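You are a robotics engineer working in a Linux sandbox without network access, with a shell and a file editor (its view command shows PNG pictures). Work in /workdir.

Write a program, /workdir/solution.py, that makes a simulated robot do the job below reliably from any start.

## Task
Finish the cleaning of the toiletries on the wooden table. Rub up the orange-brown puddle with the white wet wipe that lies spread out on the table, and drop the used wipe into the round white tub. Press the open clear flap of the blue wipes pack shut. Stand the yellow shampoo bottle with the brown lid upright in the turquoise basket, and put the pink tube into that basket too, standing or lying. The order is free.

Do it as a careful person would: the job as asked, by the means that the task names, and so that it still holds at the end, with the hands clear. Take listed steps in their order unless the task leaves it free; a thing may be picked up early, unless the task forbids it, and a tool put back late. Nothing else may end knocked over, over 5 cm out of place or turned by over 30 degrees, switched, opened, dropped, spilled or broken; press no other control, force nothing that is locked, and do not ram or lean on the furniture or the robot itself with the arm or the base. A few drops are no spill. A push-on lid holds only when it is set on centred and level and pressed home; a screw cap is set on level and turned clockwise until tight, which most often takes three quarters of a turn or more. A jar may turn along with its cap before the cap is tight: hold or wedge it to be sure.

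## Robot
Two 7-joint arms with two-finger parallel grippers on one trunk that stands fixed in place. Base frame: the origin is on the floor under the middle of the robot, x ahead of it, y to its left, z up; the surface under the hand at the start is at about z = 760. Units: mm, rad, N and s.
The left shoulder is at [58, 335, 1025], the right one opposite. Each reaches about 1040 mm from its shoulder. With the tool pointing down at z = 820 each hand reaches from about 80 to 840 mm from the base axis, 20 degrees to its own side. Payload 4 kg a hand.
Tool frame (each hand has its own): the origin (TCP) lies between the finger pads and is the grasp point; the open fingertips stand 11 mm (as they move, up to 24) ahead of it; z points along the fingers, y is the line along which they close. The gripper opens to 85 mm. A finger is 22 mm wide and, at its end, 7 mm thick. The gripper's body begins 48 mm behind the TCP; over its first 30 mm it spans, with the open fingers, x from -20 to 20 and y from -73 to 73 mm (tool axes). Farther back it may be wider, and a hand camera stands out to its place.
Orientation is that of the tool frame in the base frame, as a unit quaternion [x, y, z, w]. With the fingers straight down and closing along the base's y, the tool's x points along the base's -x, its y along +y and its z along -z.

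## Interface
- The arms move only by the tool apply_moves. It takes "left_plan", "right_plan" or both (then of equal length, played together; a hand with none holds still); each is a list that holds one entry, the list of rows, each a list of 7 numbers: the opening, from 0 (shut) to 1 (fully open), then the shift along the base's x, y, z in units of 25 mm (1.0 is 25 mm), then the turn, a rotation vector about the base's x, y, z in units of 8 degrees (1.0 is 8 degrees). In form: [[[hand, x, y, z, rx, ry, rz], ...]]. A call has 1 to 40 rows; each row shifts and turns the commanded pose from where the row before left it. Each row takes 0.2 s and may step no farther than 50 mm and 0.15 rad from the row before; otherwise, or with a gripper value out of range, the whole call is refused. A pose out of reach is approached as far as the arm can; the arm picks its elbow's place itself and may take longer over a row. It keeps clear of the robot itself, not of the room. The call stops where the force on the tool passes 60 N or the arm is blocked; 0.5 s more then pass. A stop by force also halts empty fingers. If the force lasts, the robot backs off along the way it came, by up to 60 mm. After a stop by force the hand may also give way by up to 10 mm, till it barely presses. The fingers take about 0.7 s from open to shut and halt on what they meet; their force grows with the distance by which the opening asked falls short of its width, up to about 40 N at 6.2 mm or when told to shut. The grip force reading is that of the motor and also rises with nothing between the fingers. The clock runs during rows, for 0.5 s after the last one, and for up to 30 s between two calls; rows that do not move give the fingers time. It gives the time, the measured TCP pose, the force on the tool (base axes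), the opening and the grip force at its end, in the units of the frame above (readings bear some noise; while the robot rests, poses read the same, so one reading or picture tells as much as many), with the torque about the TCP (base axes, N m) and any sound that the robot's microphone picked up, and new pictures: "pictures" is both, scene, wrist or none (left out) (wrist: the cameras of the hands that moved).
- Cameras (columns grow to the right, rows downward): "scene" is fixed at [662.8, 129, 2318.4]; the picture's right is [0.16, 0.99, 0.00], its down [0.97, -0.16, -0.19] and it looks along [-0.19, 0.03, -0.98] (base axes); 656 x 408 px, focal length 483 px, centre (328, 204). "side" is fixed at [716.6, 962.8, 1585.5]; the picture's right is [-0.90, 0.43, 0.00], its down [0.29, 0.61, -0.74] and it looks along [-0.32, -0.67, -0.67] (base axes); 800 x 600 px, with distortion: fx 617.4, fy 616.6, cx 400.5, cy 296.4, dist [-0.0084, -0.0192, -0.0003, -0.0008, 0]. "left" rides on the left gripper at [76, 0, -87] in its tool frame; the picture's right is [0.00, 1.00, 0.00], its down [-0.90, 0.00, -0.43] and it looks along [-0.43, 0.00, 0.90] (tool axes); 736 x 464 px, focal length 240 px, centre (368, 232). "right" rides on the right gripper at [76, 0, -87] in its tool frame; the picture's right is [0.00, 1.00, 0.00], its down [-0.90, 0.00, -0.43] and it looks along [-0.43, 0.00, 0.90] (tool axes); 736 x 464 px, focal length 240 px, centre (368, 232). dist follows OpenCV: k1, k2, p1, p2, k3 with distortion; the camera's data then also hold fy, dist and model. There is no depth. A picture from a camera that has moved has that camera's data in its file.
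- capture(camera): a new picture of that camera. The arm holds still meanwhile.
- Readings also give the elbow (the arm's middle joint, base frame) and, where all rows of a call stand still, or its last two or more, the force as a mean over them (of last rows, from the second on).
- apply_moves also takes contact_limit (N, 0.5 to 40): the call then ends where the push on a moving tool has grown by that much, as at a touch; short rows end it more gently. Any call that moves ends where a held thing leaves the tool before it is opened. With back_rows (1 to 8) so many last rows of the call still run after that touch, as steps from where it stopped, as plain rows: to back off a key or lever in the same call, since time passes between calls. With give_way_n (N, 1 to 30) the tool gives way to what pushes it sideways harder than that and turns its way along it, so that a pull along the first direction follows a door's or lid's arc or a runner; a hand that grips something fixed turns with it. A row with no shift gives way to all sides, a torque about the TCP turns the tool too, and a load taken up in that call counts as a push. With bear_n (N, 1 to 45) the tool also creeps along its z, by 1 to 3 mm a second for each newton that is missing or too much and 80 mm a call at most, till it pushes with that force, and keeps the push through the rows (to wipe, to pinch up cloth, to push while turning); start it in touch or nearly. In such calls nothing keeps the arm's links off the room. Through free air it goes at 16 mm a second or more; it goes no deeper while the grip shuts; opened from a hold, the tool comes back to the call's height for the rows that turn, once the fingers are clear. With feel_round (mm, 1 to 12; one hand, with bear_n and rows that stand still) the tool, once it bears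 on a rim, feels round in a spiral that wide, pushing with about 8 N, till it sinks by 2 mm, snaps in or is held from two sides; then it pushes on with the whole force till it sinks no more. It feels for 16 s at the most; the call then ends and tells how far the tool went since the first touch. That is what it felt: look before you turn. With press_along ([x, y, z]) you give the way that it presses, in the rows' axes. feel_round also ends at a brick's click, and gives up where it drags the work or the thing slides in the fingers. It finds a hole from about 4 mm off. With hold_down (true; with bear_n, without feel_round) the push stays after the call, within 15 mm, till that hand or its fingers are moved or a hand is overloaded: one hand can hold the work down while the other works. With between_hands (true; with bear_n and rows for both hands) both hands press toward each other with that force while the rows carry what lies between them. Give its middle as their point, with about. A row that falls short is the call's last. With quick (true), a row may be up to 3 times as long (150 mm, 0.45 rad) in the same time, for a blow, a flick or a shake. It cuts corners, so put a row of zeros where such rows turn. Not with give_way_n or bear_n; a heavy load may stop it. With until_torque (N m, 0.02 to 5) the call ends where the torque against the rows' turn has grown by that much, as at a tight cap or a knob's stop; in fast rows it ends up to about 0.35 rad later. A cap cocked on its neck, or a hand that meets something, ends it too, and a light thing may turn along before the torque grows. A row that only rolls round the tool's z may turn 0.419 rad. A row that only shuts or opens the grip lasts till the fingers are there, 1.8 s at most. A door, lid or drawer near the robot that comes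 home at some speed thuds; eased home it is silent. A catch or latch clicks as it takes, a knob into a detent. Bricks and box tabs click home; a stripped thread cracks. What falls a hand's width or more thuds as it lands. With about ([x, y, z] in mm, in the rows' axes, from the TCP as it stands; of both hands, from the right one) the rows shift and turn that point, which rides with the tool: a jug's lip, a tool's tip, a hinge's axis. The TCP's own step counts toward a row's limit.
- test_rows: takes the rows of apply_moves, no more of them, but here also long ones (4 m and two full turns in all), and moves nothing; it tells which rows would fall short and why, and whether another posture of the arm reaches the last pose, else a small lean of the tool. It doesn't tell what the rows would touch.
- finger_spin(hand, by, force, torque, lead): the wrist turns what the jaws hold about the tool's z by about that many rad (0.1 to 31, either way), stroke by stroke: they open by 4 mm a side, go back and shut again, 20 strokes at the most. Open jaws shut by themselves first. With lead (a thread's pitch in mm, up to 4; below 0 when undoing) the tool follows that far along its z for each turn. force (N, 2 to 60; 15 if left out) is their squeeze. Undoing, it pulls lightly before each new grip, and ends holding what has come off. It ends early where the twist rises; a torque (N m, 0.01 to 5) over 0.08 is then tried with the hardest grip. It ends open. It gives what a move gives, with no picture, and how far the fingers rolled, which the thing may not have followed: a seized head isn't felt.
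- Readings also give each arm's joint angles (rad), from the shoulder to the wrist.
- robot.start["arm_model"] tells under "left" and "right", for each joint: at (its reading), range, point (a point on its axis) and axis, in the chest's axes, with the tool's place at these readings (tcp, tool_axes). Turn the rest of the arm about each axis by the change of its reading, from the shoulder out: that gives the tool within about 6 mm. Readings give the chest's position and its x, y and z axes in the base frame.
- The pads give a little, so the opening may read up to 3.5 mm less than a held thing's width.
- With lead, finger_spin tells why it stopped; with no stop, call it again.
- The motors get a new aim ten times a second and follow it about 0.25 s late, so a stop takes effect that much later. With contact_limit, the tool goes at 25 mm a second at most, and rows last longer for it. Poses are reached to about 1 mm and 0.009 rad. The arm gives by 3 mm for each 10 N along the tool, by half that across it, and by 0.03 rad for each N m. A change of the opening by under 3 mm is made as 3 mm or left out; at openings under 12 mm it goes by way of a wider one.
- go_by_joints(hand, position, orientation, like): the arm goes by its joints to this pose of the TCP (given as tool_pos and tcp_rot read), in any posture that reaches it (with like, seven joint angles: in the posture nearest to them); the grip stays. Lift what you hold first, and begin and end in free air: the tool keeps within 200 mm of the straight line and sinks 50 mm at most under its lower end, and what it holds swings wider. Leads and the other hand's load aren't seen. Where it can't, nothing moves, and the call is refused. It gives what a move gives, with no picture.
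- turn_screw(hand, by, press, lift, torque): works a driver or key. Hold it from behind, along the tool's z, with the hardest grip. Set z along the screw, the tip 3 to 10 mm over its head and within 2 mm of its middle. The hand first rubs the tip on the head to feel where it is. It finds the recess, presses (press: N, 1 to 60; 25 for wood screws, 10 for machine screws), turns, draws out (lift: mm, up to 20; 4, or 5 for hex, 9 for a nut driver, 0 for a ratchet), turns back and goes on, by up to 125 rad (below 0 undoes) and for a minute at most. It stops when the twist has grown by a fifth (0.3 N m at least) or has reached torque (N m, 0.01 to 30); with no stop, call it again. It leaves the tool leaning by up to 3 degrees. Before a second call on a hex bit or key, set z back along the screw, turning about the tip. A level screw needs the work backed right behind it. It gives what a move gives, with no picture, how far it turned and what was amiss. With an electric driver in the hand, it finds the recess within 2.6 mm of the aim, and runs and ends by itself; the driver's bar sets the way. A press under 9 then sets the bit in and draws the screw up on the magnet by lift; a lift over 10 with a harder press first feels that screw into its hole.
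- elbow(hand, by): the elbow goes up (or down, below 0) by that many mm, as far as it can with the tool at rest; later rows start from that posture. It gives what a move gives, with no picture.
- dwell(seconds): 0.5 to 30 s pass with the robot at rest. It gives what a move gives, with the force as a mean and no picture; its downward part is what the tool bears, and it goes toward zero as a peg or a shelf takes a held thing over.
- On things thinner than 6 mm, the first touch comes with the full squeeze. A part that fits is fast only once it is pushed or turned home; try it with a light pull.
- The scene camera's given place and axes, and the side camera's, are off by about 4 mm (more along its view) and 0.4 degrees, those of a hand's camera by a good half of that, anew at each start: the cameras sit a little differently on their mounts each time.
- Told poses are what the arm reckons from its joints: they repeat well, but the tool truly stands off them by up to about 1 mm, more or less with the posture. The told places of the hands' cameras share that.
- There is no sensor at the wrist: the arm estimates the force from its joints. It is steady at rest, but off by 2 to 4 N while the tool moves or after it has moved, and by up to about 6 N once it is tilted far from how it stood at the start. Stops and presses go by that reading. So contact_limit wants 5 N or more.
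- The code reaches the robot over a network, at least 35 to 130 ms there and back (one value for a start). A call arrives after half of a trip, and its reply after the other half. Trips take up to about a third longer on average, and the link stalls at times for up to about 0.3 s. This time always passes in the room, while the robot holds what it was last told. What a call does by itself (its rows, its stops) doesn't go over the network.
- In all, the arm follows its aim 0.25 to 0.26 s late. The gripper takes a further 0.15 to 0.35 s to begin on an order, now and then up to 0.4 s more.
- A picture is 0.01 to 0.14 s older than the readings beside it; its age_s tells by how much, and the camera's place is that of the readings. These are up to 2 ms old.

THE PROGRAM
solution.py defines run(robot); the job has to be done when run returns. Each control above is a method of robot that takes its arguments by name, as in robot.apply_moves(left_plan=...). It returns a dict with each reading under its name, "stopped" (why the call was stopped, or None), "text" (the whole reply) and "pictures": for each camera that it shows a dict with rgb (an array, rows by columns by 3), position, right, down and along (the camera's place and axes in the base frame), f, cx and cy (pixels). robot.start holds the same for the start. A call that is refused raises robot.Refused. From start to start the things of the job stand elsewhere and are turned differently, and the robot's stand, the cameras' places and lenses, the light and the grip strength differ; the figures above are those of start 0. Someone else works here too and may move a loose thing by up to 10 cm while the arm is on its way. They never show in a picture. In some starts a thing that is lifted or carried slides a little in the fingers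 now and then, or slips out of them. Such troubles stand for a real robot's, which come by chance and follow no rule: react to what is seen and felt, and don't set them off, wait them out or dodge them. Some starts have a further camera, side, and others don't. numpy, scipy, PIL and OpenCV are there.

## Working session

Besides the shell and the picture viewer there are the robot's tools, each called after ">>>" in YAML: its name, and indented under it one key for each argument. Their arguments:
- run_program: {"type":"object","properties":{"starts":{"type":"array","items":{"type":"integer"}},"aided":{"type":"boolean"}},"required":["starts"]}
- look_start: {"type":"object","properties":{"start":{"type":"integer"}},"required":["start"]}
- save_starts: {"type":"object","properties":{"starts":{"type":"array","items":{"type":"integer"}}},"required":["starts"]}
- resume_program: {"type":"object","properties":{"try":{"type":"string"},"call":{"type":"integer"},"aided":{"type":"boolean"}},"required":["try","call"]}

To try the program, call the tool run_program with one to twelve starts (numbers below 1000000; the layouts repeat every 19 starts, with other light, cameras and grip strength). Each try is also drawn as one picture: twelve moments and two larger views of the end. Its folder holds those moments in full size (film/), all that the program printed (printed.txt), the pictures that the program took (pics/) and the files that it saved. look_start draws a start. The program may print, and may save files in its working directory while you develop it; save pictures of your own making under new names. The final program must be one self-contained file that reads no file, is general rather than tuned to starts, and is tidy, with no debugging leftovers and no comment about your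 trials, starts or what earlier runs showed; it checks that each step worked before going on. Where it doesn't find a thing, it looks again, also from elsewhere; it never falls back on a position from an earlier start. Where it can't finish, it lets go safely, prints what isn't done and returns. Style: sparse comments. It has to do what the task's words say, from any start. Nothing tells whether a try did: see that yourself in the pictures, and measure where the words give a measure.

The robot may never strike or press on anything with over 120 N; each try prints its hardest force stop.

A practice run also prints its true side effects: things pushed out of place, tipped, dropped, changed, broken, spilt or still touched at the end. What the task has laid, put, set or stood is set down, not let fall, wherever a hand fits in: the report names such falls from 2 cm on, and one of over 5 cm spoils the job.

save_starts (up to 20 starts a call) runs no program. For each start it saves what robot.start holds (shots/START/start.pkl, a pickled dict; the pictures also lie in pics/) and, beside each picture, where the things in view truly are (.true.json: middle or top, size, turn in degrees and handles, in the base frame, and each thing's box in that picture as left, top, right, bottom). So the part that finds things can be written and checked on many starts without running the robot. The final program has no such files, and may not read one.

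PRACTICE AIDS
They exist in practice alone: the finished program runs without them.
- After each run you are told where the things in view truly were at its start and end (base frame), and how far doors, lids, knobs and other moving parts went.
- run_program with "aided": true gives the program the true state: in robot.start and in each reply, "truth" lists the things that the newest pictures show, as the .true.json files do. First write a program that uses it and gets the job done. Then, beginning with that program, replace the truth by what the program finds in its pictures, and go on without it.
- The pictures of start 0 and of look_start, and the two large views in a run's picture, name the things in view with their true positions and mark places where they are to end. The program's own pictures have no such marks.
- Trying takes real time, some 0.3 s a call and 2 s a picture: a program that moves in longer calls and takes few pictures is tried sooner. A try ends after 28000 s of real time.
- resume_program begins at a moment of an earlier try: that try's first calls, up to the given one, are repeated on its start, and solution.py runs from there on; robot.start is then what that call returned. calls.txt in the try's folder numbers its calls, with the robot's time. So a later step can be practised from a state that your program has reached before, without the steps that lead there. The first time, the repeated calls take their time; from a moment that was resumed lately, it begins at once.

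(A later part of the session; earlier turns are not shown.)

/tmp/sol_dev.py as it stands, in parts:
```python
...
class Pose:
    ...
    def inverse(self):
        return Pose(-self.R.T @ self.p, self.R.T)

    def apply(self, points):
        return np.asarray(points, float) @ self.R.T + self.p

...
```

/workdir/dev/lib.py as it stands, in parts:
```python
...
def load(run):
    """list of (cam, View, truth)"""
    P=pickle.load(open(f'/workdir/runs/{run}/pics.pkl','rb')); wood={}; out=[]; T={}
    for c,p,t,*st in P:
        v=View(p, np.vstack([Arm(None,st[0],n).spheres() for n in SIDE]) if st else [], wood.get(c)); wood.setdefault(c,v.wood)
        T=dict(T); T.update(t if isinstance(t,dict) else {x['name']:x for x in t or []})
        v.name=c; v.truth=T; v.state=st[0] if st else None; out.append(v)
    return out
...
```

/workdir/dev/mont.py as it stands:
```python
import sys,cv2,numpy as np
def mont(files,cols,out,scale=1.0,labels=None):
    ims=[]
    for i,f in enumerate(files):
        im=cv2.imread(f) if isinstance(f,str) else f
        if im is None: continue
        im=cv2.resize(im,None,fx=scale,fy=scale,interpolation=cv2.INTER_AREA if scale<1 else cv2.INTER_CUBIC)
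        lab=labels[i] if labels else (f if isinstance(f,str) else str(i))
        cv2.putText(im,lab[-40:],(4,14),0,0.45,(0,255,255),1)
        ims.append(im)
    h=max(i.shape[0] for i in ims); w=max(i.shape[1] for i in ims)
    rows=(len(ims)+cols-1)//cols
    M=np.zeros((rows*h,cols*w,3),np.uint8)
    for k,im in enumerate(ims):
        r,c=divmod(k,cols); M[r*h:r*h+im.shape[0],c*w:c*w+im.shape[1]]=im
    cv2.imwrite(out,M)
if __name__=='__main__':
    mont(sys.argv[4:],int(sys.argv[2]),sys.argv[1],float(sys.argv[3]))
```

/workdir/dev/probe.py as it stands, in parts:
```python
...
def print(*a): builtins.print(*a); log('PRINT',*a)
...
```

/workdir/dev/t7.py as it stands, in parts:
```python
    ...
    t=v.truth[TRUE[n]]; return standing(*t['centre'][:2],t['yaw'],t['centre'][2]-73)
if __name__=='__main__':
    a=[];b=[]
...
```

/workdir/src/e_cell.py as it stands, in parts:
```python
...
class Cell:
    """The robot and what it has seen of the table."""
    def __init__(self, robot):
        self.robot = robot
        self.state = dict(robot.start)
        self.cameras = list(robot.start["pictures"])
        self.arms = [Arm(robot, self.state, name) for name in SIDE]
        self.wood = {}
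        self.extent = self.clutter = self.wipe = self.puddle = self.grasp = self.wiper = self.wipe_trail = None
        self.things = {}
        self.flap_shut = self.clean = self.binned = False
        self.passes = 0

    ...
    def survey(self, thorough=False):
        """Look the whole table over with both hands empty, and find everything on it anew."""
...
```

>>> run_program:
  starts: [57,58,59,60,61,62,63,64,65,66,67,68]
  aided: true

```text
start 57: the program ran to its end; ended at 207 s after 121 calls; force stops 0; side effects: none; picture: runs/013_start57/film.png
truly, at the start (base frame, mm): wet wipe middle [371.0, 25.0, 761.0], its own corners [[451.0, 91.0, 760.0], [273.0, 61.0, 760.0], [280.0, 24.0, 761.0], [457.0, 54.0, 761.0]], 66% lying open; waste tub middle [305.0, 598.0, 813.0], turned 102.0 degrees; wipes pack flap middle [434.0, -246.0, 823.0], turned to 120.0 degrees (shut 0.0, open 176.0); shampoo bottle middle [636.0, -201.0, 833.0], turned -23.0 degrees; basket top [569.0, 480.0, 764.0], turned -22.0 degrees; face wash tube middle [854.0, 272.0, 833.0], turned -82.0 degrees; plastic basket middle [569.0, 480.0, 800.0], turned -22.0 degrees; shampoo bottle lid middle [636.0, -201.0, 915.0], turned to -0.0 degrees (shut 0.0, open 150.0); wipes pack middle [427.0, -204.0, 778.0], turned -170.0 degrees; bottle cap middle [840.0, -97.0, 932.0], turned -90.0 degrees
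truly, at the end (base frame, mm): wet wipe middle [371.0, 25.0, 761.0], its own corners [[451.0, 91.0, 760.0], [273.0, 61.0, 760.0], [280.0, 24.0, 761.0], [457.0, 54.0, 761.0]], 66% lying open; waste tub middle [305.0, 598.0, 813.0], turned 102.0 degrees; wipes pack flap middle [427.0, -203.0, 797.0], turned to -0.0 degrees (shut 0.0, open 176.0); shampoo bottle middle [520.0, 500.0, 836.0], turned 57.0 degrees; basket top [569.0, 480.0, 764.0], turned -22.0 degrees; face wash tube middle [618.0, 464.0, 836.0], turned -38.0 degrees; plastic basket middle [569.0, 480.0, 800.0], turned -22.0 degrees; shampoo bottle lid middle [520.0, 500.0, 918.0], turned to -0.0 degrees (shut 0.0, open 150.0); wipes pack middle [427.0, -204.0, 778.0], turned -170.0 degrees; tube cap middle [618.0, 464.0, 774.0], turned -38.0 degrees; bottle cap middle [852.0, 188.0, 924.0], turned -87.0 degrees; body wash bottle lid middle [838.0, -198.0, 889.0], turned to -0.0 degrees (shut 0.0, open 150.0); sun lotion tube middle [833.0, -304.0, 833.0], turned -98.0 degrees
truly, parts that move: wipes pack flap turns from 0 (shut) to 176 (open) degrees: 120 at the start, -0 to 120 on the way, -0 at the end; shampoo bottle lid turns from 0 (shut) to 150 (open) degrees: -0 at the start, -0 to -0 on the way, -0 at the end; body wash bottle lid turns from 0 (shut) to 150 (open) degrees: -0 at the start, -0 to -0 on the way, -0 at the end
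Looking again: no room for the hand.
Not done: the puddle is not rubbed up.

start 58: the program ran to its end; ended at 240 s after 142 calls; force stops 0; side effects: none; picture: runs/013_start58/film.png
truly, at the start (base frame, mm): wet wipe middle [371.0, -25.0, 761.0], its own corners [[451.0, 41.0, 760.0], [273.0, 11.0, 760.0], [280.0, -26.0, 761.0], [457.0, 4.0, 761.0]], 66% lying open; waste tub middle [292.0, 428.0, 813.0], turned 172.0 degrees; wipes pack flap middle [434.0, -296.0, 823.0], turned to 120.0 degrees (shut 0.0, open 176.0); shampoo bottle middle [521.0, 105.0, 833.0], turned -2.0 degrees; basket top [598.0, 352.0, 764.0], turned 89.0 degrees; face wash tube middle [853.0, 222.0, 833.0], turned -82.0 degrees; plastic basket middle [598.0, 352.0, 800.0], turned 89.0 degrees; shampoo bottle lid middle [521.0, 105.0, 915.0], turned to -0.0 degrees (shut 0.0, open 150.0); wipes pack middle [427.0, -253.0, 778.0], turned -170.0 degrees; bottle cap middle [840.0, -147.0, 932.0], turned -90.0 degrees; bottle cap middle [854.0, -59.0, 920.0], turned -88.0 degrees; tall lotion bottle middle [840.0, -147.0, 846.0], turned -90.0 degrees; body wash bottle lid middle [839.0, -248.0, 889.0], turned to -0.0 degrees (shut 0.0, open 150.0)
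truly, at the end (base frame, mm): wet wipe middle [371.0, -25.0, 761.0], its own corners [[451.0, 41.0, 760.0], [273.0, 11.0, 760.0], [280.0, -26.0, 761.0], [457.0, 4.0, 761.0]], 66% lying open; waste tub middle [292.0, 428.0, 813.0], turned 172.0 degrees; wipes pack flap middle [427.0, -253.0, 797.0], turned to -0.0 degrees (shut 0.0, open 176.0); shampoo bottle middle [596.0, 408.0, 836.0], turned -15.0 degrees; basket top [598.0, 352.0, 764.0], turned 89.0 degrees; face wash tube middle [594.0, 305.0, 836.0], turned -62.0 degrees; plastic basket middle [598.0, 352.0, 800.0], turned 89.0 degrees; shampoo bottle lid middle [596.0, 408.0, 918.0], turned to -0.0 degrees (shut 0.0, open 150.0); wipes pack middle [427.0, -253.0, 778.0], turned -170.0 degrees; tube cap middle [594.0, 305.0, 774.0], turned -62.0 degrees; body wash bottle lid middle [839.0, -248.0, 889.0], turned to -0.0 degrees (shut 0.0, open 150.0); bottle cap middle [840.0, -147.0, 932.0], turned -90.0 degrees; sun lotion tube middle [833.0, -353.0, 833.0], turned -98.0 degrees; bottle cap middle [851.0, 138.0, 924.0], turned -87.0 degrees
truly, parts that move: wipes pack flap turns from 0 (shut) to 176 (open) degrees: 120 at the start, -0 to 120 on the way, -0 at the end; shampoo bottle lid turns from 0 (shut) to 150 (open) degrees: -0 at the start, -0 to -0 on the way, -0 at the end; body wash bottle lid turns from 0 (shut) to 150 (open) degrees: -0 at the start, -0 to -0 on the way, -0 at the end; soap pump slides from 0 (shut) to 13 (open) mm: -0 at the start, -0 to -0 on the way, -0 at the end
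Looking again: the bottle slid in the fingers.
Not done: the puddle is not rubbed up.

start 59: the program ran to its end; ended at 163 s after 102 calls; force stops 0; side effects: none; picture: runs/013_start59/film.png
truly, at the start (base frame, mm): wet wipe middle [371.0, 25.0, 761.0], its own corners [[451.0, 91.0, 760.0], [273.0, 61.0, 760.0], [280.0, 24.0, 761.0], [457.0, 54.0, 761.0]], 66% lying open; waste tub middle [325.0, 514.0, 813.0], turned -178.0 degrees; wipes pack flap middle [434.0, -246.0, 823.0], turned to 120.0 degrees (shut 0.0, open 176.0); shampoo bottle middle [701.0, 119.0, 833.0], turned 84.0 degrees; basket top [699.0, 406.0, 764.0], turned -103.0 degrees; face wash tube middle [853.0, 272.0, 833.0], turned -82.0 degrees; plastic basket middle [699.0, 406.0, 800.0], turned -103.0 degrees; shampoo bottle lid middle [701.0, 119.0, 915.0], turned to -0.0 degrees (shut 0.0, open 150.0); wipes pack middle [427.0, -203.0, 778.0], turned -170.0 degrees
truly, at the end (base frame, mm): wet wipe middle [371.0, 25.0, 761.0], its own corners [[451.0, 91.0, 760.0], [273.0, 61.0, 760.0], [280.0, 24.0, 761.0], [457.0, 54.0, 761.0]], 66% lying open; waste tub middle [325.0, 514.0, 813.0], turned -178.0 degrees; wipes pack flap middle [427.0, -203.0, 797.0], turned to -0.0 degrees (shut 0.0, open 176.0); shampoo bottle middle [711.0, 461.0, 836.0], turned 152.0 degrees; basket top [699.0, 406.0, 764.0], turned -103.0 degrees; face wash tube middle [688.0, 360.0, 836.0], turned -65.0 degrees; plastic basket middle [699.0, 406.0, 800.0], turned -103.0 degrees; shampoo bottle lid middle [711.0, 461.0, 918.0], turned to -0.0 degrees (shut 0.0, open 150.0); wipes pack middle [427.0, -203.0, 778.0], turned -170.0 degrees; tube cap middle [688.0, 360.0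, 774.0], turned -65.0 degrees; bottle cap middle [851.0, 188.0, 924.0], turned -87.0 degrees; body wash bottle lid middle [839.0, -198.0, 889.0], turned to -0.0 degrees (shut 0.0, open 150.0); sun lotion tube middle [833.0, -303.0, 833.0], turned -98.0 degrees
truly, parts that move: wipes pack flap turns from 0 (shut) to 176 (open) degrees: 120 at the start, -0 to 120 on the way, -0 at the end; shampoo bottle lid turns from 0 (shut) to 150 (open) degrees: -0 at the start, -0 to -0 on the way, -0 at the end; body wash bottle lid turns from 0 (shut) to 150 (open) degrees: -0 at the start, -0 to -0 on the way, -0 at the end; soap pump slides from 0 (shut) to 13 (open) mm: -0 at the start, -0 to -0 on the way, -0 at the end
Not done: the puddle is not rubbed up.

start 60: the program ran to its end; ended at 242 s after 142 calls; force stops 0; side effects: none; picture: runs/013_start60/film.png
truly, at the start (base frame, mm): wet wipe middle [371.0, -75.0, 761.0], its own corners [[451.0, -9.0, 760.0], [273.0, -39.0, 760.0], [280.0, -76.0, 761.0], [457.0, -46.0, 761.0]], 66% lying open; waste tub middle [477.0, 482.0, 813.0], turned -162.0 degrees; wipes pack flap middle [434.0, -346.0, 823.0], turned to 120.0 degrees (shut 0.0, open 176.0); shampoo bottle middle [704.0, -226.0, 833.0], turned -9.0 degrees; basket top [625.0, 188.0, 764.0], turned 63.0 degrees; face wash tube middle [853.0, 172.0, 833.0], turned -82.0 degrees; plastic basket middle [625.0, 188.0, 800.0], turned 63.0 degrees; wipes pack middle [427.0, -303.0, 778.0], turned -170.0 degrees; shampoo bottle lid middle [704.0, -226.0, 915.0], turned to -0.0 degrees (shut 0.0, open 150.0)
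truly, at the end (base frame, mm): wet wipe middle [371.0, -75.0, 761.0], its own corners [[451.0, -9.0, 760.0], [273.0, -39.0, 760.0], [280.0, -76.0, 761.0], [457.0, -46.0, 761.0]], 66% lying open; waste tub middle [477.0, 482.0, 813.0], turned -162.0 degrees; wipes pack flap middle [427.0, -303.0, 797.0], turned to -0.0 degrees (shut 0.0, open 176.0); shampoo bottle middle [649.0, 236.0, 836.0], turned -34.0 degrees; basket top [625.0, 188.0, 764.0], turned 63.0 degrees; face wash tube middle [602.0, 145.0, 836.0], turned -97.0 degrees; plastic basket middle [625.0, 188.0, 800.0], turned 63.0 degrees; shampoo bottle lid middle [649.0, 236.0, 918.0], turned to -0.0 degrees (shut 0.0, open 150.0); wipes pack middle [427.0, -303.0, 778.0], turned -170.0 degrees; tube cap middle [602.0, 145.0, 774.0], turned -97.0 degrees; body wash bottle lid middle [839.0, -298.0, 889.0], turned to -0.0 degrees (shut 0.0, open 150.0); bottle cap middle [840.0, -197.0, 932.0], turned -90.0 degrees; sponge middle [550.0, 620.0, 776.0]; sun lotion tube middle [833.0, -403.0, 833.0], turned -98.0 degrees
truly, parts that move: wipes pack flap turns from 0 (shut) to 176 (open) degrees: 120 at the start, -0 to 120 on the way, -0 at the end; shampoo bottle lid turns from 0 (shut) to 150 (open) degrees: -0 at the start, -0 to -0 on the way, -0 at the end; body wash bottle lid turns from 0 (shut) to 150 (open) degrees: -0 at the start, -0 to -0 on the way, -0 at the end; soap pump slides from 0 (shut) to 13 (open) mm: -0 at the start, -0 to -0 on the way, -0 at the end
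Looking again: the bottle slid in the fingers.
Not done: the puddle is not rubbed up.

start 61: the program ran to its end; ended at 171 s after 104 calls; force stops 1, the hardest at 84 N; side effects: none; picture: runs/013_start61/film.png
truly, at the start (base frame, mm): wet wipe middle [371.0, -75.0, 761.0], its own corners [[451.0, -9.0, 760.0], [273.0, -39.0, 760.0], [280.0, -76.0, 761.0], [457.0, -46.0, 761.0]], 66% lying open; waste tub middle [285.0, 510.0, 813.0], turned 106.0 degrees; wipes pack flap middle [434.0, -346.0, 823.0], turned to 120.0 degrees (shut 0.0, open 176.0); shampoo bottle middle [586.0, -8.0, 833.0], turned 3.0 degrees; basket top [649.0, 352.0, 764.0], turned 44.0 degrees; face wash tube middle [854.0, 172.0, 833.0], turned -82.0 degrees; plastic basket middle [649.0, 352.0, 800.0], turned 44.0 degrees; shampoo bottle lid middle [586.0, -8.0, 915.0], turned to -0.0 degrees (shut 0.0, open 150.0); wipes pack middle [427.0, -304.0, 778.0], turned -170.0 degrees; bottle cap middle [840.0, -197.0, 932.0], turned -90.0 degrees
truly, at the end (base frame, mm): wet wipe middle [371.0, -75.0, 761.0], its own corners [[451.0, -9.0, 760.0], [273.0, -39.0, 760.0], [280.0, -76.0, 761.0], [457.0, -46.0, 761.0]], 66% lying open; waste tub middle [285.0, 510.0, 813.0], turned 106.0 degrees; wipes pack flap middle [427.0, -303.0, 797.0], turned to -0.0 degrees (shut 0.0, open 176.0); shampoo bottle middle [685.0, 390.0, 836.0], turned -26.0 degrees; basket top [649.0, 352.0, 764.0], turned 44.0 degrees; face wash tube middle [606.0, 324.0, 836.0], turned -66.0 degrees; plastic basket middle [649.0, 352.0, 800.0], turned 44.0 degrees; shampoo bottle lid middle [685.0, 390.0, 918.0], turned to -0.0 degrees (shut 0.0, open 150.0); wipes pack middle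 [427.0, -304.0, 778.0], turned -170.0 degrees; tube cap middle [606.0, 324.0, 774.0], turned -66.0 degrees; body wash bottle lid middle [838.0, -298.0, 889.0], turned to -0.0 degrees (shut 0.0, open 150.0); bottle cap middle [840.0, -197.0, 932.0], turned -90.0 degrees; sponge middle [550.0, 620.0, 776.0]; sun lotion tube middle [833.0, -404.0, 833.0], turned -98.0 degrees
truly, parts that move: wipes pack flap turns from 0 (shut) to 176 (open) degrees: 120 at the start, -0 to 120 on the way, -0 at the end; shampoo bottle lid turns from 0 (shut) to 150 (open) degrees: -0 at the start, -0 to -0 on the way, -0 at the end; body wash bottle lid turns from 0 (shut) to 150 (open) degrees: -0 at the start, -0 to -0 on the way, -0 at the end; soap pump slides from 0 (shut) to 13 (open) mm: -0 at the start, -0 to -0 on the way, -0 at the end
Not done: the puddle is not rubbed up.

start 62: the program ran to its end; ended at 238 s after 140 calls; force stops 0; side effects: none; picture: runs/013_start62/film.png
truly, at the start (base frame, mm): wet wipe middle [371.0, 25.0, 761.0], its own corners [[451.0, 91.0, 760.0], [273.0, 61.0, 760.0], [280.0, 24.0, 761.0], [457.0, 54.0, 761.0]], 66% lying open; waste tub middle [309.0, 441.0, 813.0], turned 90.0 degrees; wipes pack flap middle [434.0, -246.0, 823.0], turned to 120.0 degrees (shut 0.0, open 176.0); shampoo bottle middle [517.0, -62.0, 833.0], turned 77.0 degrees; basket top [630.0, 456.0, 764.0], turned -21.0 degrees; face wash tube middle [854.0, 272.0, 833.0], turned -82.0 degrees; plastic basket middle [630.0, 456.0, 800.0], turned -21.0 degrees; shampoo bottle lid middle [517.0, -62.0, 915.0], turned to -0.0 degrees (shut 0.0, open 150.0); wipes pack middle [427.0, -204.0, 778.0], turned -170.0 degrees; bottle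 cap middle [840.0, -97.0, 932.0], turned -90.0 degrees
truly, at the end (base frame, mm): wet wipe middle [371.0, 25.0, 761.0], its own corners [[451.0, 91.0, 760.0], [273.0, 61.0, 760.0], [280.0, 24.0, 761.0], [457.0, 54.0, 761.0]], 66% lying open; waste tub middle [309.0, 441.0, 813.0], turned 90.0 degrees; wipes pack flap middle [427.0, -203.0, 797.0], turned to -0.0 degrees (shut 0.0, open 176.0); shampoo bottle middle [602.0, 466.0, 836.0], turned 124.0 degrees; basket top [630.0, 456.0, 764.0], turned -21.0 degrees; face wash tube middle [679.0, 441.0, 836.0], turned -38.0 degrees; plastic basket middle [630.0, 456.0, 800.0], turned -21.0 degrees; shampoo bottle lid middle [602.0, 466.0, 918.0], turned to -0.0 degrees (shut 0.0, open 150.0); wipes pack middle [427.0, -204.0, 778.0], turned -170.0 degrees; tube cap middle [679.0, 441.0, 774.0], turned -38.0 degrees; bottle cap middle [852.0, 188.0, 924.0], turned -87.0 degrees; body wash bottle lid middle [838.0, -198.0, 889.0], turned to -0.0 degrees (shut 0.0, open 150.0); sun lotion tube middle [833.0, -304.0, 833.0], turned -98.0 degrees
truly, parts that move: wipes pack flap turns from 0 (shut) to 176 (open) degrees: 120 at the start, -0 to 120 on the way, -0 at the end; shampoo bottle lid turns from 0 (shut) to 150 (open) degrees: -0 at the start, -0 to -0 on the way, -0 at the end; body wash bottle lid turns from 0 (shut) to 150 (open) degrees: -0 at the start, -0 to -0 on the way, -0 at the end; soap pump slides from 0 (shut) to 13 (open) mm: -0 at the start, -0 to -0 on the way, -0 at the end
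Looking again: the bottle slid in the fingers.
Not done: the puddle is not rubbed up.

start 63: the program ran to its end; ended at 255 s after 149 calls; force stops 0; side effects: none; picture: runs/013_start63/film.png
truly, at the start (base frame, mm): wet wipe middle [371.0, 25.0, 761.0], its own corners [[451.0, 91.0, 760.0], [273.0, 61.0, 760.0], [280.0, 24.0, 761.0], [457.0, 54.0, 761.0]], 66% lying open; waste tub middle [515.0, 510.0, 813.0], turned -148.0 degrees; wipes pack flap middle [434.0, -246.0, 823.0], turned to 120.0 degrees (shut 0.0, open 176.0); shampoo bottle middle [638.0, -92.0, 833.0], turned -124.0 degrees; basket top [617.0, 230.0, 764.0], turned 113.0 degrees; face wash tube middle [853.0, 272.0, 833.0], turned -82.0 degrees; plastic basket middle [617.0, 230.0, 800.0], turned 113.0 degrees; shampoo bottle lid middle [638.0, -92.0, 915.0], turned to -0.0 degrees (shut 0.0, open 150.0); wipes pack middle [427.0, -203.0, 778.0], turned -170.0 degrees
truly, at the end (base frame, mm): wet wipe middle [371.0, 25.0, 761.0], its own corners [[451.0, 91.0, 760.0], [273.0, 61.0, 760.0], [280.0, 24.0, 761.0], [457.0, 54.0, 761.0]], 66% lying open; waste tub middle [515.0, 510.0, 813.0], turned -148.0 degrees; wipes pack flap middle [427.0, -203.0, 797.0], turned to -0.0 degrees (shut 0.0, open 176.0); shampoo bottle middle [597.0, 282.0, 836.0], turned -147.0 degrees; basket top [617.0, 230.0, 764.0], turned 113.0 degrees; face wash tube middle [638.0, 182.0, 836.0], turned -69.0 degrees; plastic basket middle [617.0, 230.0, 800.0], turned 113.0 degrees; shampoo bottle lid middle [597.0, 282.0, 918.0], turned to -0.0 degrees (shut 0.0, open 150.0); wipes pack middle [427.0, -203.0, 778.0], turned -170.0 degrees; tube cap middle [638.0, 182.0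, 774.0], turned -69.0 degrees; bottle cap middle [851.0, 188.0, 924.0], turned -87.0 degrees; body wash bottle lid middle [839.0, -198.0, 889.0], turned to -0.0 degrees (shut 0.0, open 150.0); sun lotion tube middle [833.0, -303.0, 833.0], turned -98.0 degrees
truly, parts that move: wipes pack flap turns from 0 (shut) to 176 (open) degrees: 120 at the start, -0 to 120 on the way, -0 at the end; shampoo bottle lid turns from 0 (shut) to 150 (open) degrees: -0 at the start, -0 to -0 on the way, -0 at the end; body wash bottle lid turns from 0 (shut) to 150 (open) degrees: -0 at the start, -0 to -0 on the way, -0 at the end
Looking again: lost sight of the basket.
Not done: the puddle is not rubbed up.

start 64: the program did not end by itself; ended at 18 s after 12 calls; force stops 0; side effects: none; picture: runs/013_start64/film.png
truly, at the start (base frame, mm): wet wipe middle [371.0, 25.0, 761.0], its own corners [[451.0, 91.0, 760.0], [273.0, 61.0, 760.0], [280.0, 24.0, 761.0], [457.0, 54.0, 761.0]], 66% lying open; waste tub middle [393.0, 632.0, 813.0], turned -154.0 degrees; wipes pack flap middle [434.0, -246.0, 823.0], turned to 120.0 degrees (shut 0.0, open 176.0); shampoo bottle middle [600.0, -36.0, 833.0], turned -171.0 degrees; basket top [671.0, 376.0, 764.0], turned 122.0 degrees; face wash tube middle [854.0, 272.0, 833.0], turned -82.0 degrees; plastic basket middle [671.0, 376.0, 800.0], turned 122.0 degrees; shampoo bottle lid middle [600.0, -36.0, 915.0], turned to -0.0 degrees (shut 0.0, open 150.0); wipes pack middle [427.0, -204.0, 778.0], turned -170.0 degrees
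truly, at the end (base frame, mm): wet wipe middle [371.0, 25.0, 761.0], its own corners [[451.0, 91.0, 760.0], [273.0, 61.0, 760.0], [280.0, 24.0, 761.0], [457.0, 54.0, 761.0]], 66% lying open; waste tub middle [393.0, 632.0, 813.0], turned -154.0 degrees; wipes pack flap middle [434.0, -246.0, 823.0], turned to 120.0 degrees (shut 0.0, open 176.0); shampoo bottle middle [600.0, -36.0, 833.0], turned -171.0 degrees; basket top [671.0, 376.0, 764.0], turned 122.0 degrees; face wash tube middle [854.0, 272.0, 833.0], turned -82.0 degrees; plastic basket middle [671.0, 376.0, 800.0], turned 122.0 degrees; wipes pack middle [427.0, -204.0, 778.0], turned -170.0 degrees; shampoo bottle lid middle [600.0, -36.0, 915.0], turned to -0.0 degrees (shut 0.0, open 150.0); bottle cap middle [852.0, 188.0, 924.0], turned -87.0 degrees; body wash bottle lid middle [838.0, -198.0, 889.0], turned to -0.0 degrees (shut 0.0, open 150.0); sun lotion tube middle [833.0, -304.0, 833.0], turned -98.0 degrees
truly, parts that move: wipes pack flap turns from 0 (shut) to 176 (open) degrees: 120 at the start, 120 to 120 on the way, 120 at the end; shampoo bottle lid turns from 0 (shut) to 150 (open) degrees: -0 at the start, -0 to -0 on the way, -0 at the end; body wash bottle lid turns from 0 (shut) to 150 (open) degrees: -0 at the start, -0 to -0 on the way, -0 at the end

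start 65: the program ran to its end; ended at 175 s after 103 calls; force stops 0; side effects: none; picture: runs/013_start65/film.png
truly, at the start (base frame, mm): wet wipe middle [421.0, -25.0, 761.0], its own corners [[501.0, 41.0, 760.0], [323.0, 11.0, 760.0], [330.0, -26.0, 761.0], [507.0, 4.0, 761.0]], 66% lying open; waste tub middle [407.0, 417.0, 813.0], turned -134.0 degrees; wipes pack flap middle [484.0, -296.0, 823.0], turned to 120.0 degrees (shut 0.0, open 176.0); shampoo bottle middle [762.0, -231.0, 833.0], turned -106.0 degrees; basket top [712.0, 213.0, 764.0], turned -93.0 degrees; face wash tube middle [904.0, 222.0, 833.0], turned -82.0 degrees; plastic basket middle [712.0, 213.0, 800.0], turned -93.0 degrees; wipes pack middle [477.0, -254.0, 778.0], turned -170.0 degrees; shampoo bottle lid middle [762.0, -231.0, 915.0], turned to -0.0 degrees (shut 0.0, open 150.0)
truly, at the end (base frame, mm): wet wipe middle [421.0, -25.0, 761.0], its own corners [[501.0, 41.0, 760.0], [323.0, 11.0, 760.0], [330.0, -26.0, 761.0], [507.0, 4.0, 761.0]], 66% lying open; waste tub middle [407.0, 417.0, 813.0], turned -134.0 degrees; wipes pack flap middle [477.0, -253.0, 797.0], turned to -0.0 degrees (shut 0.0, open 176.0); shampoo bottle middle [712.0, 266.0, 836.0], turned -166.0 degrees; basket top [712.0, 213.0, 764.0], turned -93.0 degrees; face wash tube middle [710.0, 167.0, 836.0], turned -83.0 degrees; plastic basket middle [712.0, 213.0, 800.0], turned -93.0 degrees; shampoo bottle lid middle [712.0, 266.0, 918.0], turned to -0.0 degrees (shut 0.0, open 150.0); wipes pack middle [477.0, -254.0, 778.0], turned -170.0 degrees; tube cap middle [710.0, 167.0, 774.0], turned -83.0 degrees
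truly, parts that move: wipes pack flap turns from 0 (shut) to 176 (open) degrees: 120 at the start, -0 to 120 on the way, -0 at the end; shampoo bottle lid turns from 0 (shut) to 150 (open) degrees: -0 at the start, -0 to -0 on the way, -0 at the end; body wash bottle lid turns from 0 (shut) to 150 (open) degrees: -0 at the start, -0 to -0 on the way, -0 at the end
Not done: the puddle is not rubbed up.

start 66: the program did not end by itself; ended at 19 s after 12 calls; force stops 0; side effects: none; picture: runs/013_start66/film.png
truly, at the start (base frame, mm): wet wipe middle [371.0, -25.0, 761.0], its own corners [[451.0, 41.0, 760.0], [273.0, 11.0, 760.0], [280.0, -26.0, 761.0], [457.0, 4.0, 761.0]], 66% lying open; waste tub middle [440.0, 490.0, 813.0], turned -106.0 degrees; wipes pack flap middle [434.0, -296.0, 823.0], turned to 120.0 degrees (shut 0.0, open 176.0); shampoo bottle middle [679.0, -118.0, 833.0], turned 40.0 degrees; basket top [574.0, 156.0, 764.0], turned 91.0 degrees; face wash tube middle [854.0, 222.0, 833.0], turned -82.0 degrees; plastic basket middle [574.0, 156.0, 800.0], turned 91.0 degrees; shampoo bottle lid middle [679.0, -118.0, 915.0], turned to -0.0 degrees (shut 0.0, open 150.0); wipes pack middle [427.0, -254.0, 778.0], turned -170.0 degrees
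truly, at the end (base frame, mm): wet wipe middle [371.0, -25.0, 761.0], its own corners [[451.0, 41.0, 760.0], [273.0, 11.0, 760.0], [280.0, -26.0, 761.0], [457.0, 4.0, 761.0]], 66% lying open; waste tub middle [440.0, 490.0, 813.0], turned -106.0 degrees; wipes pack flap middle [434.0, -296.0, 823.0], turned to 120.0 degrees (shut 0.0, open 176.0); shampoo bottle middle [679.0, -118.0, 833.0], turned 40.0 degrees; basket top [574.0, 156.0, 764.0], turned 91.0 degrees; face wash tube middle [854.0, 222.0, 833.0], turned -82.0 degrees; plastic basket middle [574.0, 156.0, 800.0], turned 91.0 degrees; wipes pack middle [427.0, -254.0, 778.0], turned -170.0 degrees; shampoo bottle lid middle [679.0, -118.0, 915.0], turned to -0.0 degrees (shut 0.0, open 150.0); body wash bottle lid middle [838.0, -248.0, 889.0], turned to -0.0 degrees (shut 0.0, open 150.0); bottle cap middle [840.0, -147.0, 932.0], turned -90.0 degrees; sun lotion tube middle [833.0, -354.0, 833.0], turned -98.0 degrees; bottle cap middle [852.0, 138.0, 924.0], turned -87.0 degrees
truly, parts that move: wipes pack flap turns from 0 (shut) to 176 (open) degrees: 120 at the start, 120 to 120 on the way, 120 at the end; shampoo bottle lid turns from 0 (shut) to 150 (open) degrees: -0 at the start, -0 to -0 on the way, -0 at the end; body wash bottle lid turns from 0 (shut) to 150 (open) degrees: -0 at the start, -0 to -0 on the way, -0 at the end

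start 67: the program did not end by itself; ended at 35 s after 13 calls; force stops 0; side effects: none; picture: runs/013_start67/film.png
truly, at the start (base frame, mm): wet wipe middle [421.0, 25.0, 761.0], its own corners [[501.0, 91.0, 760.0], [323.0, 61.0, 760.0], [330.0, 24.0, 761.0], [507.0, 54.0, 761.0]], 66% lying open; waste tub middle [342.0, 377.0, 813.0], turned -72.0 degrees; wipes pack flap middle [484.0, -246.0, 823.0], turned to 120.0 degrees (shut 0.0, open 176.0); shampoo bottle middle [618.0, 58.0, 833.0], turned -41.0 degrees; basket top [680.0, 438.0, 764.0], turned -158.0 degrees; face wash tube middle [904.0, 272.0, 833.0], turned -82.0 degrees; plastic basket middle [680.0, 438.0, 800.0], turned -158.0 degrees; shampoo bottle lid middle [618.0, 58.0, 915.0], turned to -0.0 degrees (shut 0.0, open 150.0); wipes pack middle [477.0, -204.0, 778.0], turned -170.0 degrees
truly, at the end (base frame, mm): wet wipe middle [421.0, 25.0, 761.0], its own corners [[501.0, 91.0, 760.0], [323.0, 61.0, 760.0], [330.0, 24.0, 761.0], [507.0, 54.0, 761.0]], 66% lying open; waste tub middle [342.0, 377.0, 813.0], turned -72.0 degrees; wipes pack flap middle [484.0, -246.0, 823.0], turned to 120.0 degrees (shut 0.0, open 176.0); shampoo bottle middle [618.0, 58.0, 833.0], turned -41.0 degrees; basket top [680.0, 438.0, 764.0], turned -158.0 degrees; face wash tube middle [904.0, 272.0, 833.0], turned -82.0 degrees; plastic basket middle [680.0, 438.0, 800.0], turned -158.0 degrees; tube cap middle [904.0, 272.0, 771.0], turned -82.0 degrees; bottle cap middle [902.0, 188.0, 924.0], turned -87.0 degrees; wide lotion bottle middle [902.0, 188.0, 842.0], turned -87.0 degrees; wipes pack middle [477.0, -204.0, 778.0], turned -170.0 degrees; bottle cap middle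 [904.0, -9.0, 920.0], turned -88.0 degrees; slim lotion bottle middle [904.0, -9.0, 840.0], turned -88.0 degrees; shampoo bottle lid middle [618.0, 58.0, 915.0], turned to -0.0 degrees (shut 0.0, open 150.0); tall lotion bottle middle [890.0, -97.0, 846.0], turned -90.0 degrees; bottle cap middle [890.0, -97.0, 932.0], turned -90.0 degrees
truly, parts that move: wipes pack flap turns from 0 (shut) to 176 (open) degrees: 120 at the start, 120 to 120 on the way, 120 at the end; shampoo bottle lid turns from 0 (shut) to 150 (open) degrees: -0 at the start, -0 to -0 on the way, -0 at the end

start 68: the program ran to its end; ended at 175 s after 103 calls; force stops 0; side effects: none; picture: runs/013_start68/film.png
truly, at the start (base frame, mm): wet wipe middle [421.0, -75.0, 761.0], its own corners [[501.0, -9.0, 760.0], [323.0, -39.0, 760.0], [330.0, -76.0, 761.0], [507.0, -46.0, 761.0]], 66% lying open; waste tub middle [538.0, 446.0, 813.0], turned 55.0 degrees; wipes pack flap middle [484.0, -346.0, 823.0], turned to 120.0 degrees (shut 0.0, open 176.0); shampoo bottle middle [603.0, -150.0, 833.0], turned -4.0 degrees; basket top [686.0, 202.0, 764.0], turned -18.0 degrees; face wash tube middle [904.0, 172.0, 833.0], turned -82.0 degrees; plastic basket middle [686.0, 202.0, 800.0], turned -18.0 degrees; shampoo bottle lid middle [603.0, -150.0, 915.0], turned to -0.0 degrees (shut 0.0, open 150.0); wipes pack middle [477.0, -304.0, 778.0], turned -170.0 degrees
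truly, at the end (base frame, mm): wet wipe middle [421.0, -75.0, 761.0], its own corners [[501.0, -9.0, 760.0], [323.0, -39.0, 760.0], [330.0, -76.0, 761.0], [507.0, -46.0, 761.0]], 66% lying open; waste tub middle [538.0, 446.0, 813.0], turned 55.0 degrees; wipes pack flap middle [477.0, -303.0, 797.0], turned to -0.0 degrees (shut 0.0, open 176.0); shampoo bottle middle [655.0, 211.0, 836.0], turned -41.0 degrees; basket top [686.0, 202.0, 764.0], turned -18.0 degrees; face wash tube middle [736.0, 191.0, 836.0], turned -54.0 degrees; plastic basket middle [686.0, 202.0, 800.0], turned -18.0 degrees; shampoo bottle lid middle [655.0, 211.0, 918.0], turned to -0.0 degrees (shut 0.0, open 150.0); wipes pack middle [477.0, -304.0, 778.0], turned -170.0 degrees; tube cap middle [736.0, 191.0, 774.0], turned -54.0 degrees; sponge middle [600.0, 620.0, 776.0]
truly, parts that move: wipes pack flap turns from 0 (shut) to 176 (open) degrees: 120 at the start, -0 to 120 on the way, -0 at the end; shampoo bottle lid turns from 0 (shut) to 150 (open) degrees: -0 at the start, -0 to -0 on the way, -0 at the end; body wash bottle lid turns from 0 (shut) to 150 (open) degrees: -0 at the start, -0 to -0 on the way, -0 at the end
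Not done: the puddle is not rubbed up.
```

```bash
cd /workdir; for s in 64 66 67; do echo == $s; cat runs/013_start$s/printed.txt | tail -3; tail -2 runs/013_start$s/log.txt | cut -c1-150; done; dmesg 2>/dev/null | tail -3; echo == 61; grep -B6 -A3 'force on the tool pass\|passed\|blocked' runs/013_start61/log.txt | cut -c1-260 | head -30; echo == 63; grep -B5 'PRINT Look' runs/013_start63/log.txt | cut -c1-200; echo == 57;  grep -B9 'PRINT Look' runs/013_start57/log.txt | cut -c1-200; for s in 58 60 62; do echo == $s; grep 'HOLD bottle' runs/013_start$s/log.txt | cut -c1-200; done
```

```text
== 64
  SEE tube [851.0, 272.0, 833.0] yaw 95 tilt 0 q0.73 | true ([854.0, 272.0, 833.0], -82.0, 180) pic 6
  SEE lotion [849.0, 190.0, 760.0] yaw 97 tilt 0 q0.41 | true  pic 6
== 66
  SEE lotion [845.0, 131.0, 760.0] yaw 91 tilt 0 q0.53 | true  pic 6
  WIPE (array([363., -23., 760.]), 16668) ([371.0, -25.0, 761.0], None, None)
== 67
  PUDDLE (array([450., 212., 760.]), 3771)
PLAN tube left cost 1.91 h 96 w 26 az -53 tilt 68 cam 0.92 dt 4.3
== 61
   #86 t=144.2 r 5 [441, -390, 856] F [0, 0, 2] op 0.0 q [0.0, 0.4, 0.2, 2.0, -0.1, 0.7, 0.5]  
   #87 t=147.6 r 14 [423, -282, 832] F [0, 0, 0] op 0.0 q [0.3, 0.5, 0.2, 2.1, -0.2, 0.6, 0.2]  
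      TRUE wipes pack flap [434.0, -346.0, 823.0] -> [427.0, -303.0, 802.0] None None 10.2
   #88 t=149.2 r 8 [424, -281, 824] F [-2, 0, 3] op 0.0 q [0.3, 0.5, 0.2, 2.1, -0.2, 0.6, 0.2] stopped in row 5 (right hand): the force on the tool changed by as much as was asked; the commanded pose now lies on the row's line, as far along as the tool got 
      TRUE wipes pack flap [427.0, -303.0, 802.0] -> [427.0, -303.0, 799.0] None None 3.2
   #89 t=151.0 r 6 [424, -281, 823] F [-3, 2, 12] op 0.0 q [0.3, 0.5, 0.2, 2.1, -0.2, 0.6, 0.2]  
   #90 t=152.0 r 6 [424, -281, 821] F [-2, 0, 1] op 0.0 q [0.3, 0.5, 0.2, 2.1, -0.2, 0.6, 0.2] stopped in row 2 (right hand): the force on the tool passed its limit at 84 N (the readings are from after the stop); the commanded pose is now the measured one ['he
   #91 t=153.6 r 5 [424, -281, 931] F [-2, -1, 2] op 0.0 q [0.3, 0.3, 0.2, 1.9, -0.1, 0.9, 0.1]  
   #92 t=155.0 r 4 [423, -281, 1071] F [-1, 1, 2] op 0.0 q [0.3, 0.1, 0.2, 1.6, -0.0, 1.4, 0.1]  
   #93 t=160.1 r go_by_joints [480, -330, 1090] F [-3, 0, 1] op 0.0 q [0.1, -0.1, 0.5, 2.2, -1.0, 0.7, 1.6]  
== 63
   #58 t=96.2 r 20 [590, 278, 1004] F [-4, -1, -2] op 35.6 q [1.2, 0.8, 0.6, 1.3, -1.1, 0.3, 0.8]  
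      TRUE shampoo bottle [637.0, -91.0, 879.0] -> [593.0, 281.0, 956.0] -131.0 1 
   #59 t=97.7 r elbow [590, 278, 1004] F [-5, -1, -3] op 35.6 q [1.1, 0.8, 0.4, 1.3, -0.9, 0.2, 0.6]  
  HOLD bottle held [ -6.   0. 115.] -> [ -6.  -0. 125.] rot 0.0 [594.0, 283.0, 953.0] yaw 45 tilt 0 q0.71 | true ([592.0, 281.0, 956.0], -131.0, 1) pic 36
  SEE basket [615.0, 233.0, 760.0] yaw 114 tilt 0 q0.29 | true ([617.0, 230.0, 800.0], 113.0, 0) pic 36
PRINT Looking again: lost sight of the basket.
== 57
   #80 t=135.0 r 5 [480, -330, 1089] F [0, -1, 2] op 85.3 q [0.2, -0.1, 0.6, 2.2, -1.0, 0.7, 1.6]  
  SEE basket [571.0, 479.0, 760.0] yaw -22 tilt 0 q0.67 | true ([569.0, 480.0, 800.0], -22.0, 0) pic 42
  SEE pack [430.0, -206.0, 760.0] yaw 10 tilt 0 q0.93 | true ([427.0, -204.0, 778.0], -170.0, 0) pic 42
  SEE tub [306.0, 599.0, 760.0] yaw 7 tilt 0 q0.94 | true ([305.0, 598.0, 813.0], 102.0, 0) pic 42
  SEE bottle [520.0, 501.0, 837.0] yaw 59 tilt 0 q0.84 | true ([520.0, 500.0, 836.0], 57.0, 0) pic 42
  SEE tube [621.0, 464.0, 837.0] yaw 143 tilt 0 q0.71 | true ([618.0, 464.0, 836.0], -38.0, 180) pic 42
  SEE lotion None q0.00 | true  pic 42
  WIPE (array([372.,  26., 760.]), 16299) ([371.0, 25.0, 761.0], None, None)
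  PUDDLE (array([403., 200., 760.]), 3735)
PRINT Looking again: no room for the hand.
== 58
  HOLD bottle held [ -6.   0. 128.] -> [ -8.   0. 158.] rot 0.0 [525.0, 102.0, 848.0] yaw -2 tilt 0 q0.80 | true ([523.0, 105.0, 850.0], 1.0, 2) pic 32
  HOLD bottle held [ -6.   0. 128.] -> [ -6.   0. 132.] rot 0.0 [526.0, 105.0, 874.0] yaw 1 tilt 0 q0.82 | true ([524.0, 106.0, 878.0], 2.0, 1) pic 50
  HOLD bottle held [ -6.   0. 132.] -> [ -6.  -0. 133.] rot 0.0 [599.0, 405.0, 961.0] yaw -15 tilt 0 q0.81 | true ([596.0, 406.0, 966.0], -15.0, 1) pic 54
== 60
  HOLD bottle held [ -6.   0. 115.] -> [-10.   0. 150.] rot 0.0 [707.0, -227.0, 842.0] yaw -8 tilt 0 q0.83 | true ([706.0, -230.0, 840.0], -12.0, 2) pic 32
  HOLD bottle held [ -6.   0. 115.] -> [ -6.   0. 113.] rot 0.0 [705.0, -232.0, 880.0] yaw -8 tilt 0 q0.82 | true ([705.0, -233.0, 879.0], -12.0, 1) pic 50
  HOLD bottle held [ -6.   0. 113.] -> [ -7.  -0. 114.] rot 0.0 [649.0, 235.0, 961.0] yaw -30 tilt 0 q0.76 | true ([649.0, 235.0, 962.0], -33.0, 1) pic 54
== 62
  HOLD bottle held [  6.   0. 115.] -> [ 11.   0. 155.] rot 0.0 [517.0, -63.0, 838.0] yaw 74 tilt 0 q0.73 | true ([516.0, -68.0, 840.0], 78.0, 0) pic 32
  HOLD bottle held [  6.   0. 115.] -> [  7.  -0. 114.] rot 0.0 [517.0, -65.0, 879.0] yaw 74 tilt 0 q0.72 | true ([516.0, -68.0, 878.0], 78.0, 0) pic 50
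  HOLD bottle held [  7.  -0. 114.] -> [  6.  -0. 113.] rot 0.0 [599.0, 470.0, 962.0] yaw 120 tilt 1 q0.84 | true ([601.0, 466.0, 961.0], 124.0, 0) pic 54
```

```bash
cd /workdir && cat > dev/t12.py <<'E'
from lib import *
import resource, types
def rss(): return resource.getrusage(resource.RUSAGE_SELF).ru_maxrss//1024
class Fake:
    Refused=KeyError
    def __init__(s,run,lo,hi):
        s.P=pickle.load(open(f'/workdir/runs/{run}/pics.pkl','rb'))[lo:hi]; s.start=dict(s.P[0][3],pictures={c:0 for c,*_ in s.P[:4] if c in('scene','side') or True}); s.k=0
def replay(run,lo,hi,cell=None):
    f=Fake(run,lo,hi); cell=cell or Cell(f); P=list(f.P); allv=[]
    def look(*cams):
        out=[]
        for _ in cams or f.start['pictures']:
            c,p,T,st,n=P.pop(0); cell.state.update(st); cell.T=T
            cell.robot=types.SimpleNamespace(capture=lambda camera:{'pictures':{camera:p}})
            out+=Cell.look(cell,c)
        allv.extend(out); return out
    cell.look=look; cell.withdraw=lambda a:None
    for a in cell.arms: a.move=lambda *a,**k:None
    cell.survey(hi-lo>7); return cell,allv
if __name__=='__main__':
    print(rss()); t=time.time(); cell,V=replay('013_start57',36,42); print(rss(),time.time()-t)
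    pk=cell.things['pack']; c=pk.inverse().apply(cell.clutter); c=c[(abs(c[:,0])<200)&(abs(c[:,1])<200)]; print(len(c),c.min(0),c.max(0))
E
python dev/t12.py; free -m
```

```text
93
517 7.113194704055786
1036 [-50.01847942 -98.60276162   8.        ] [ 38.97158705 -62.8154904  198.        ]
               total        used        free      shared  buff/cache   available
Mem:            3984         366        3120          13         723        3617
Swap:              0           0           0
```

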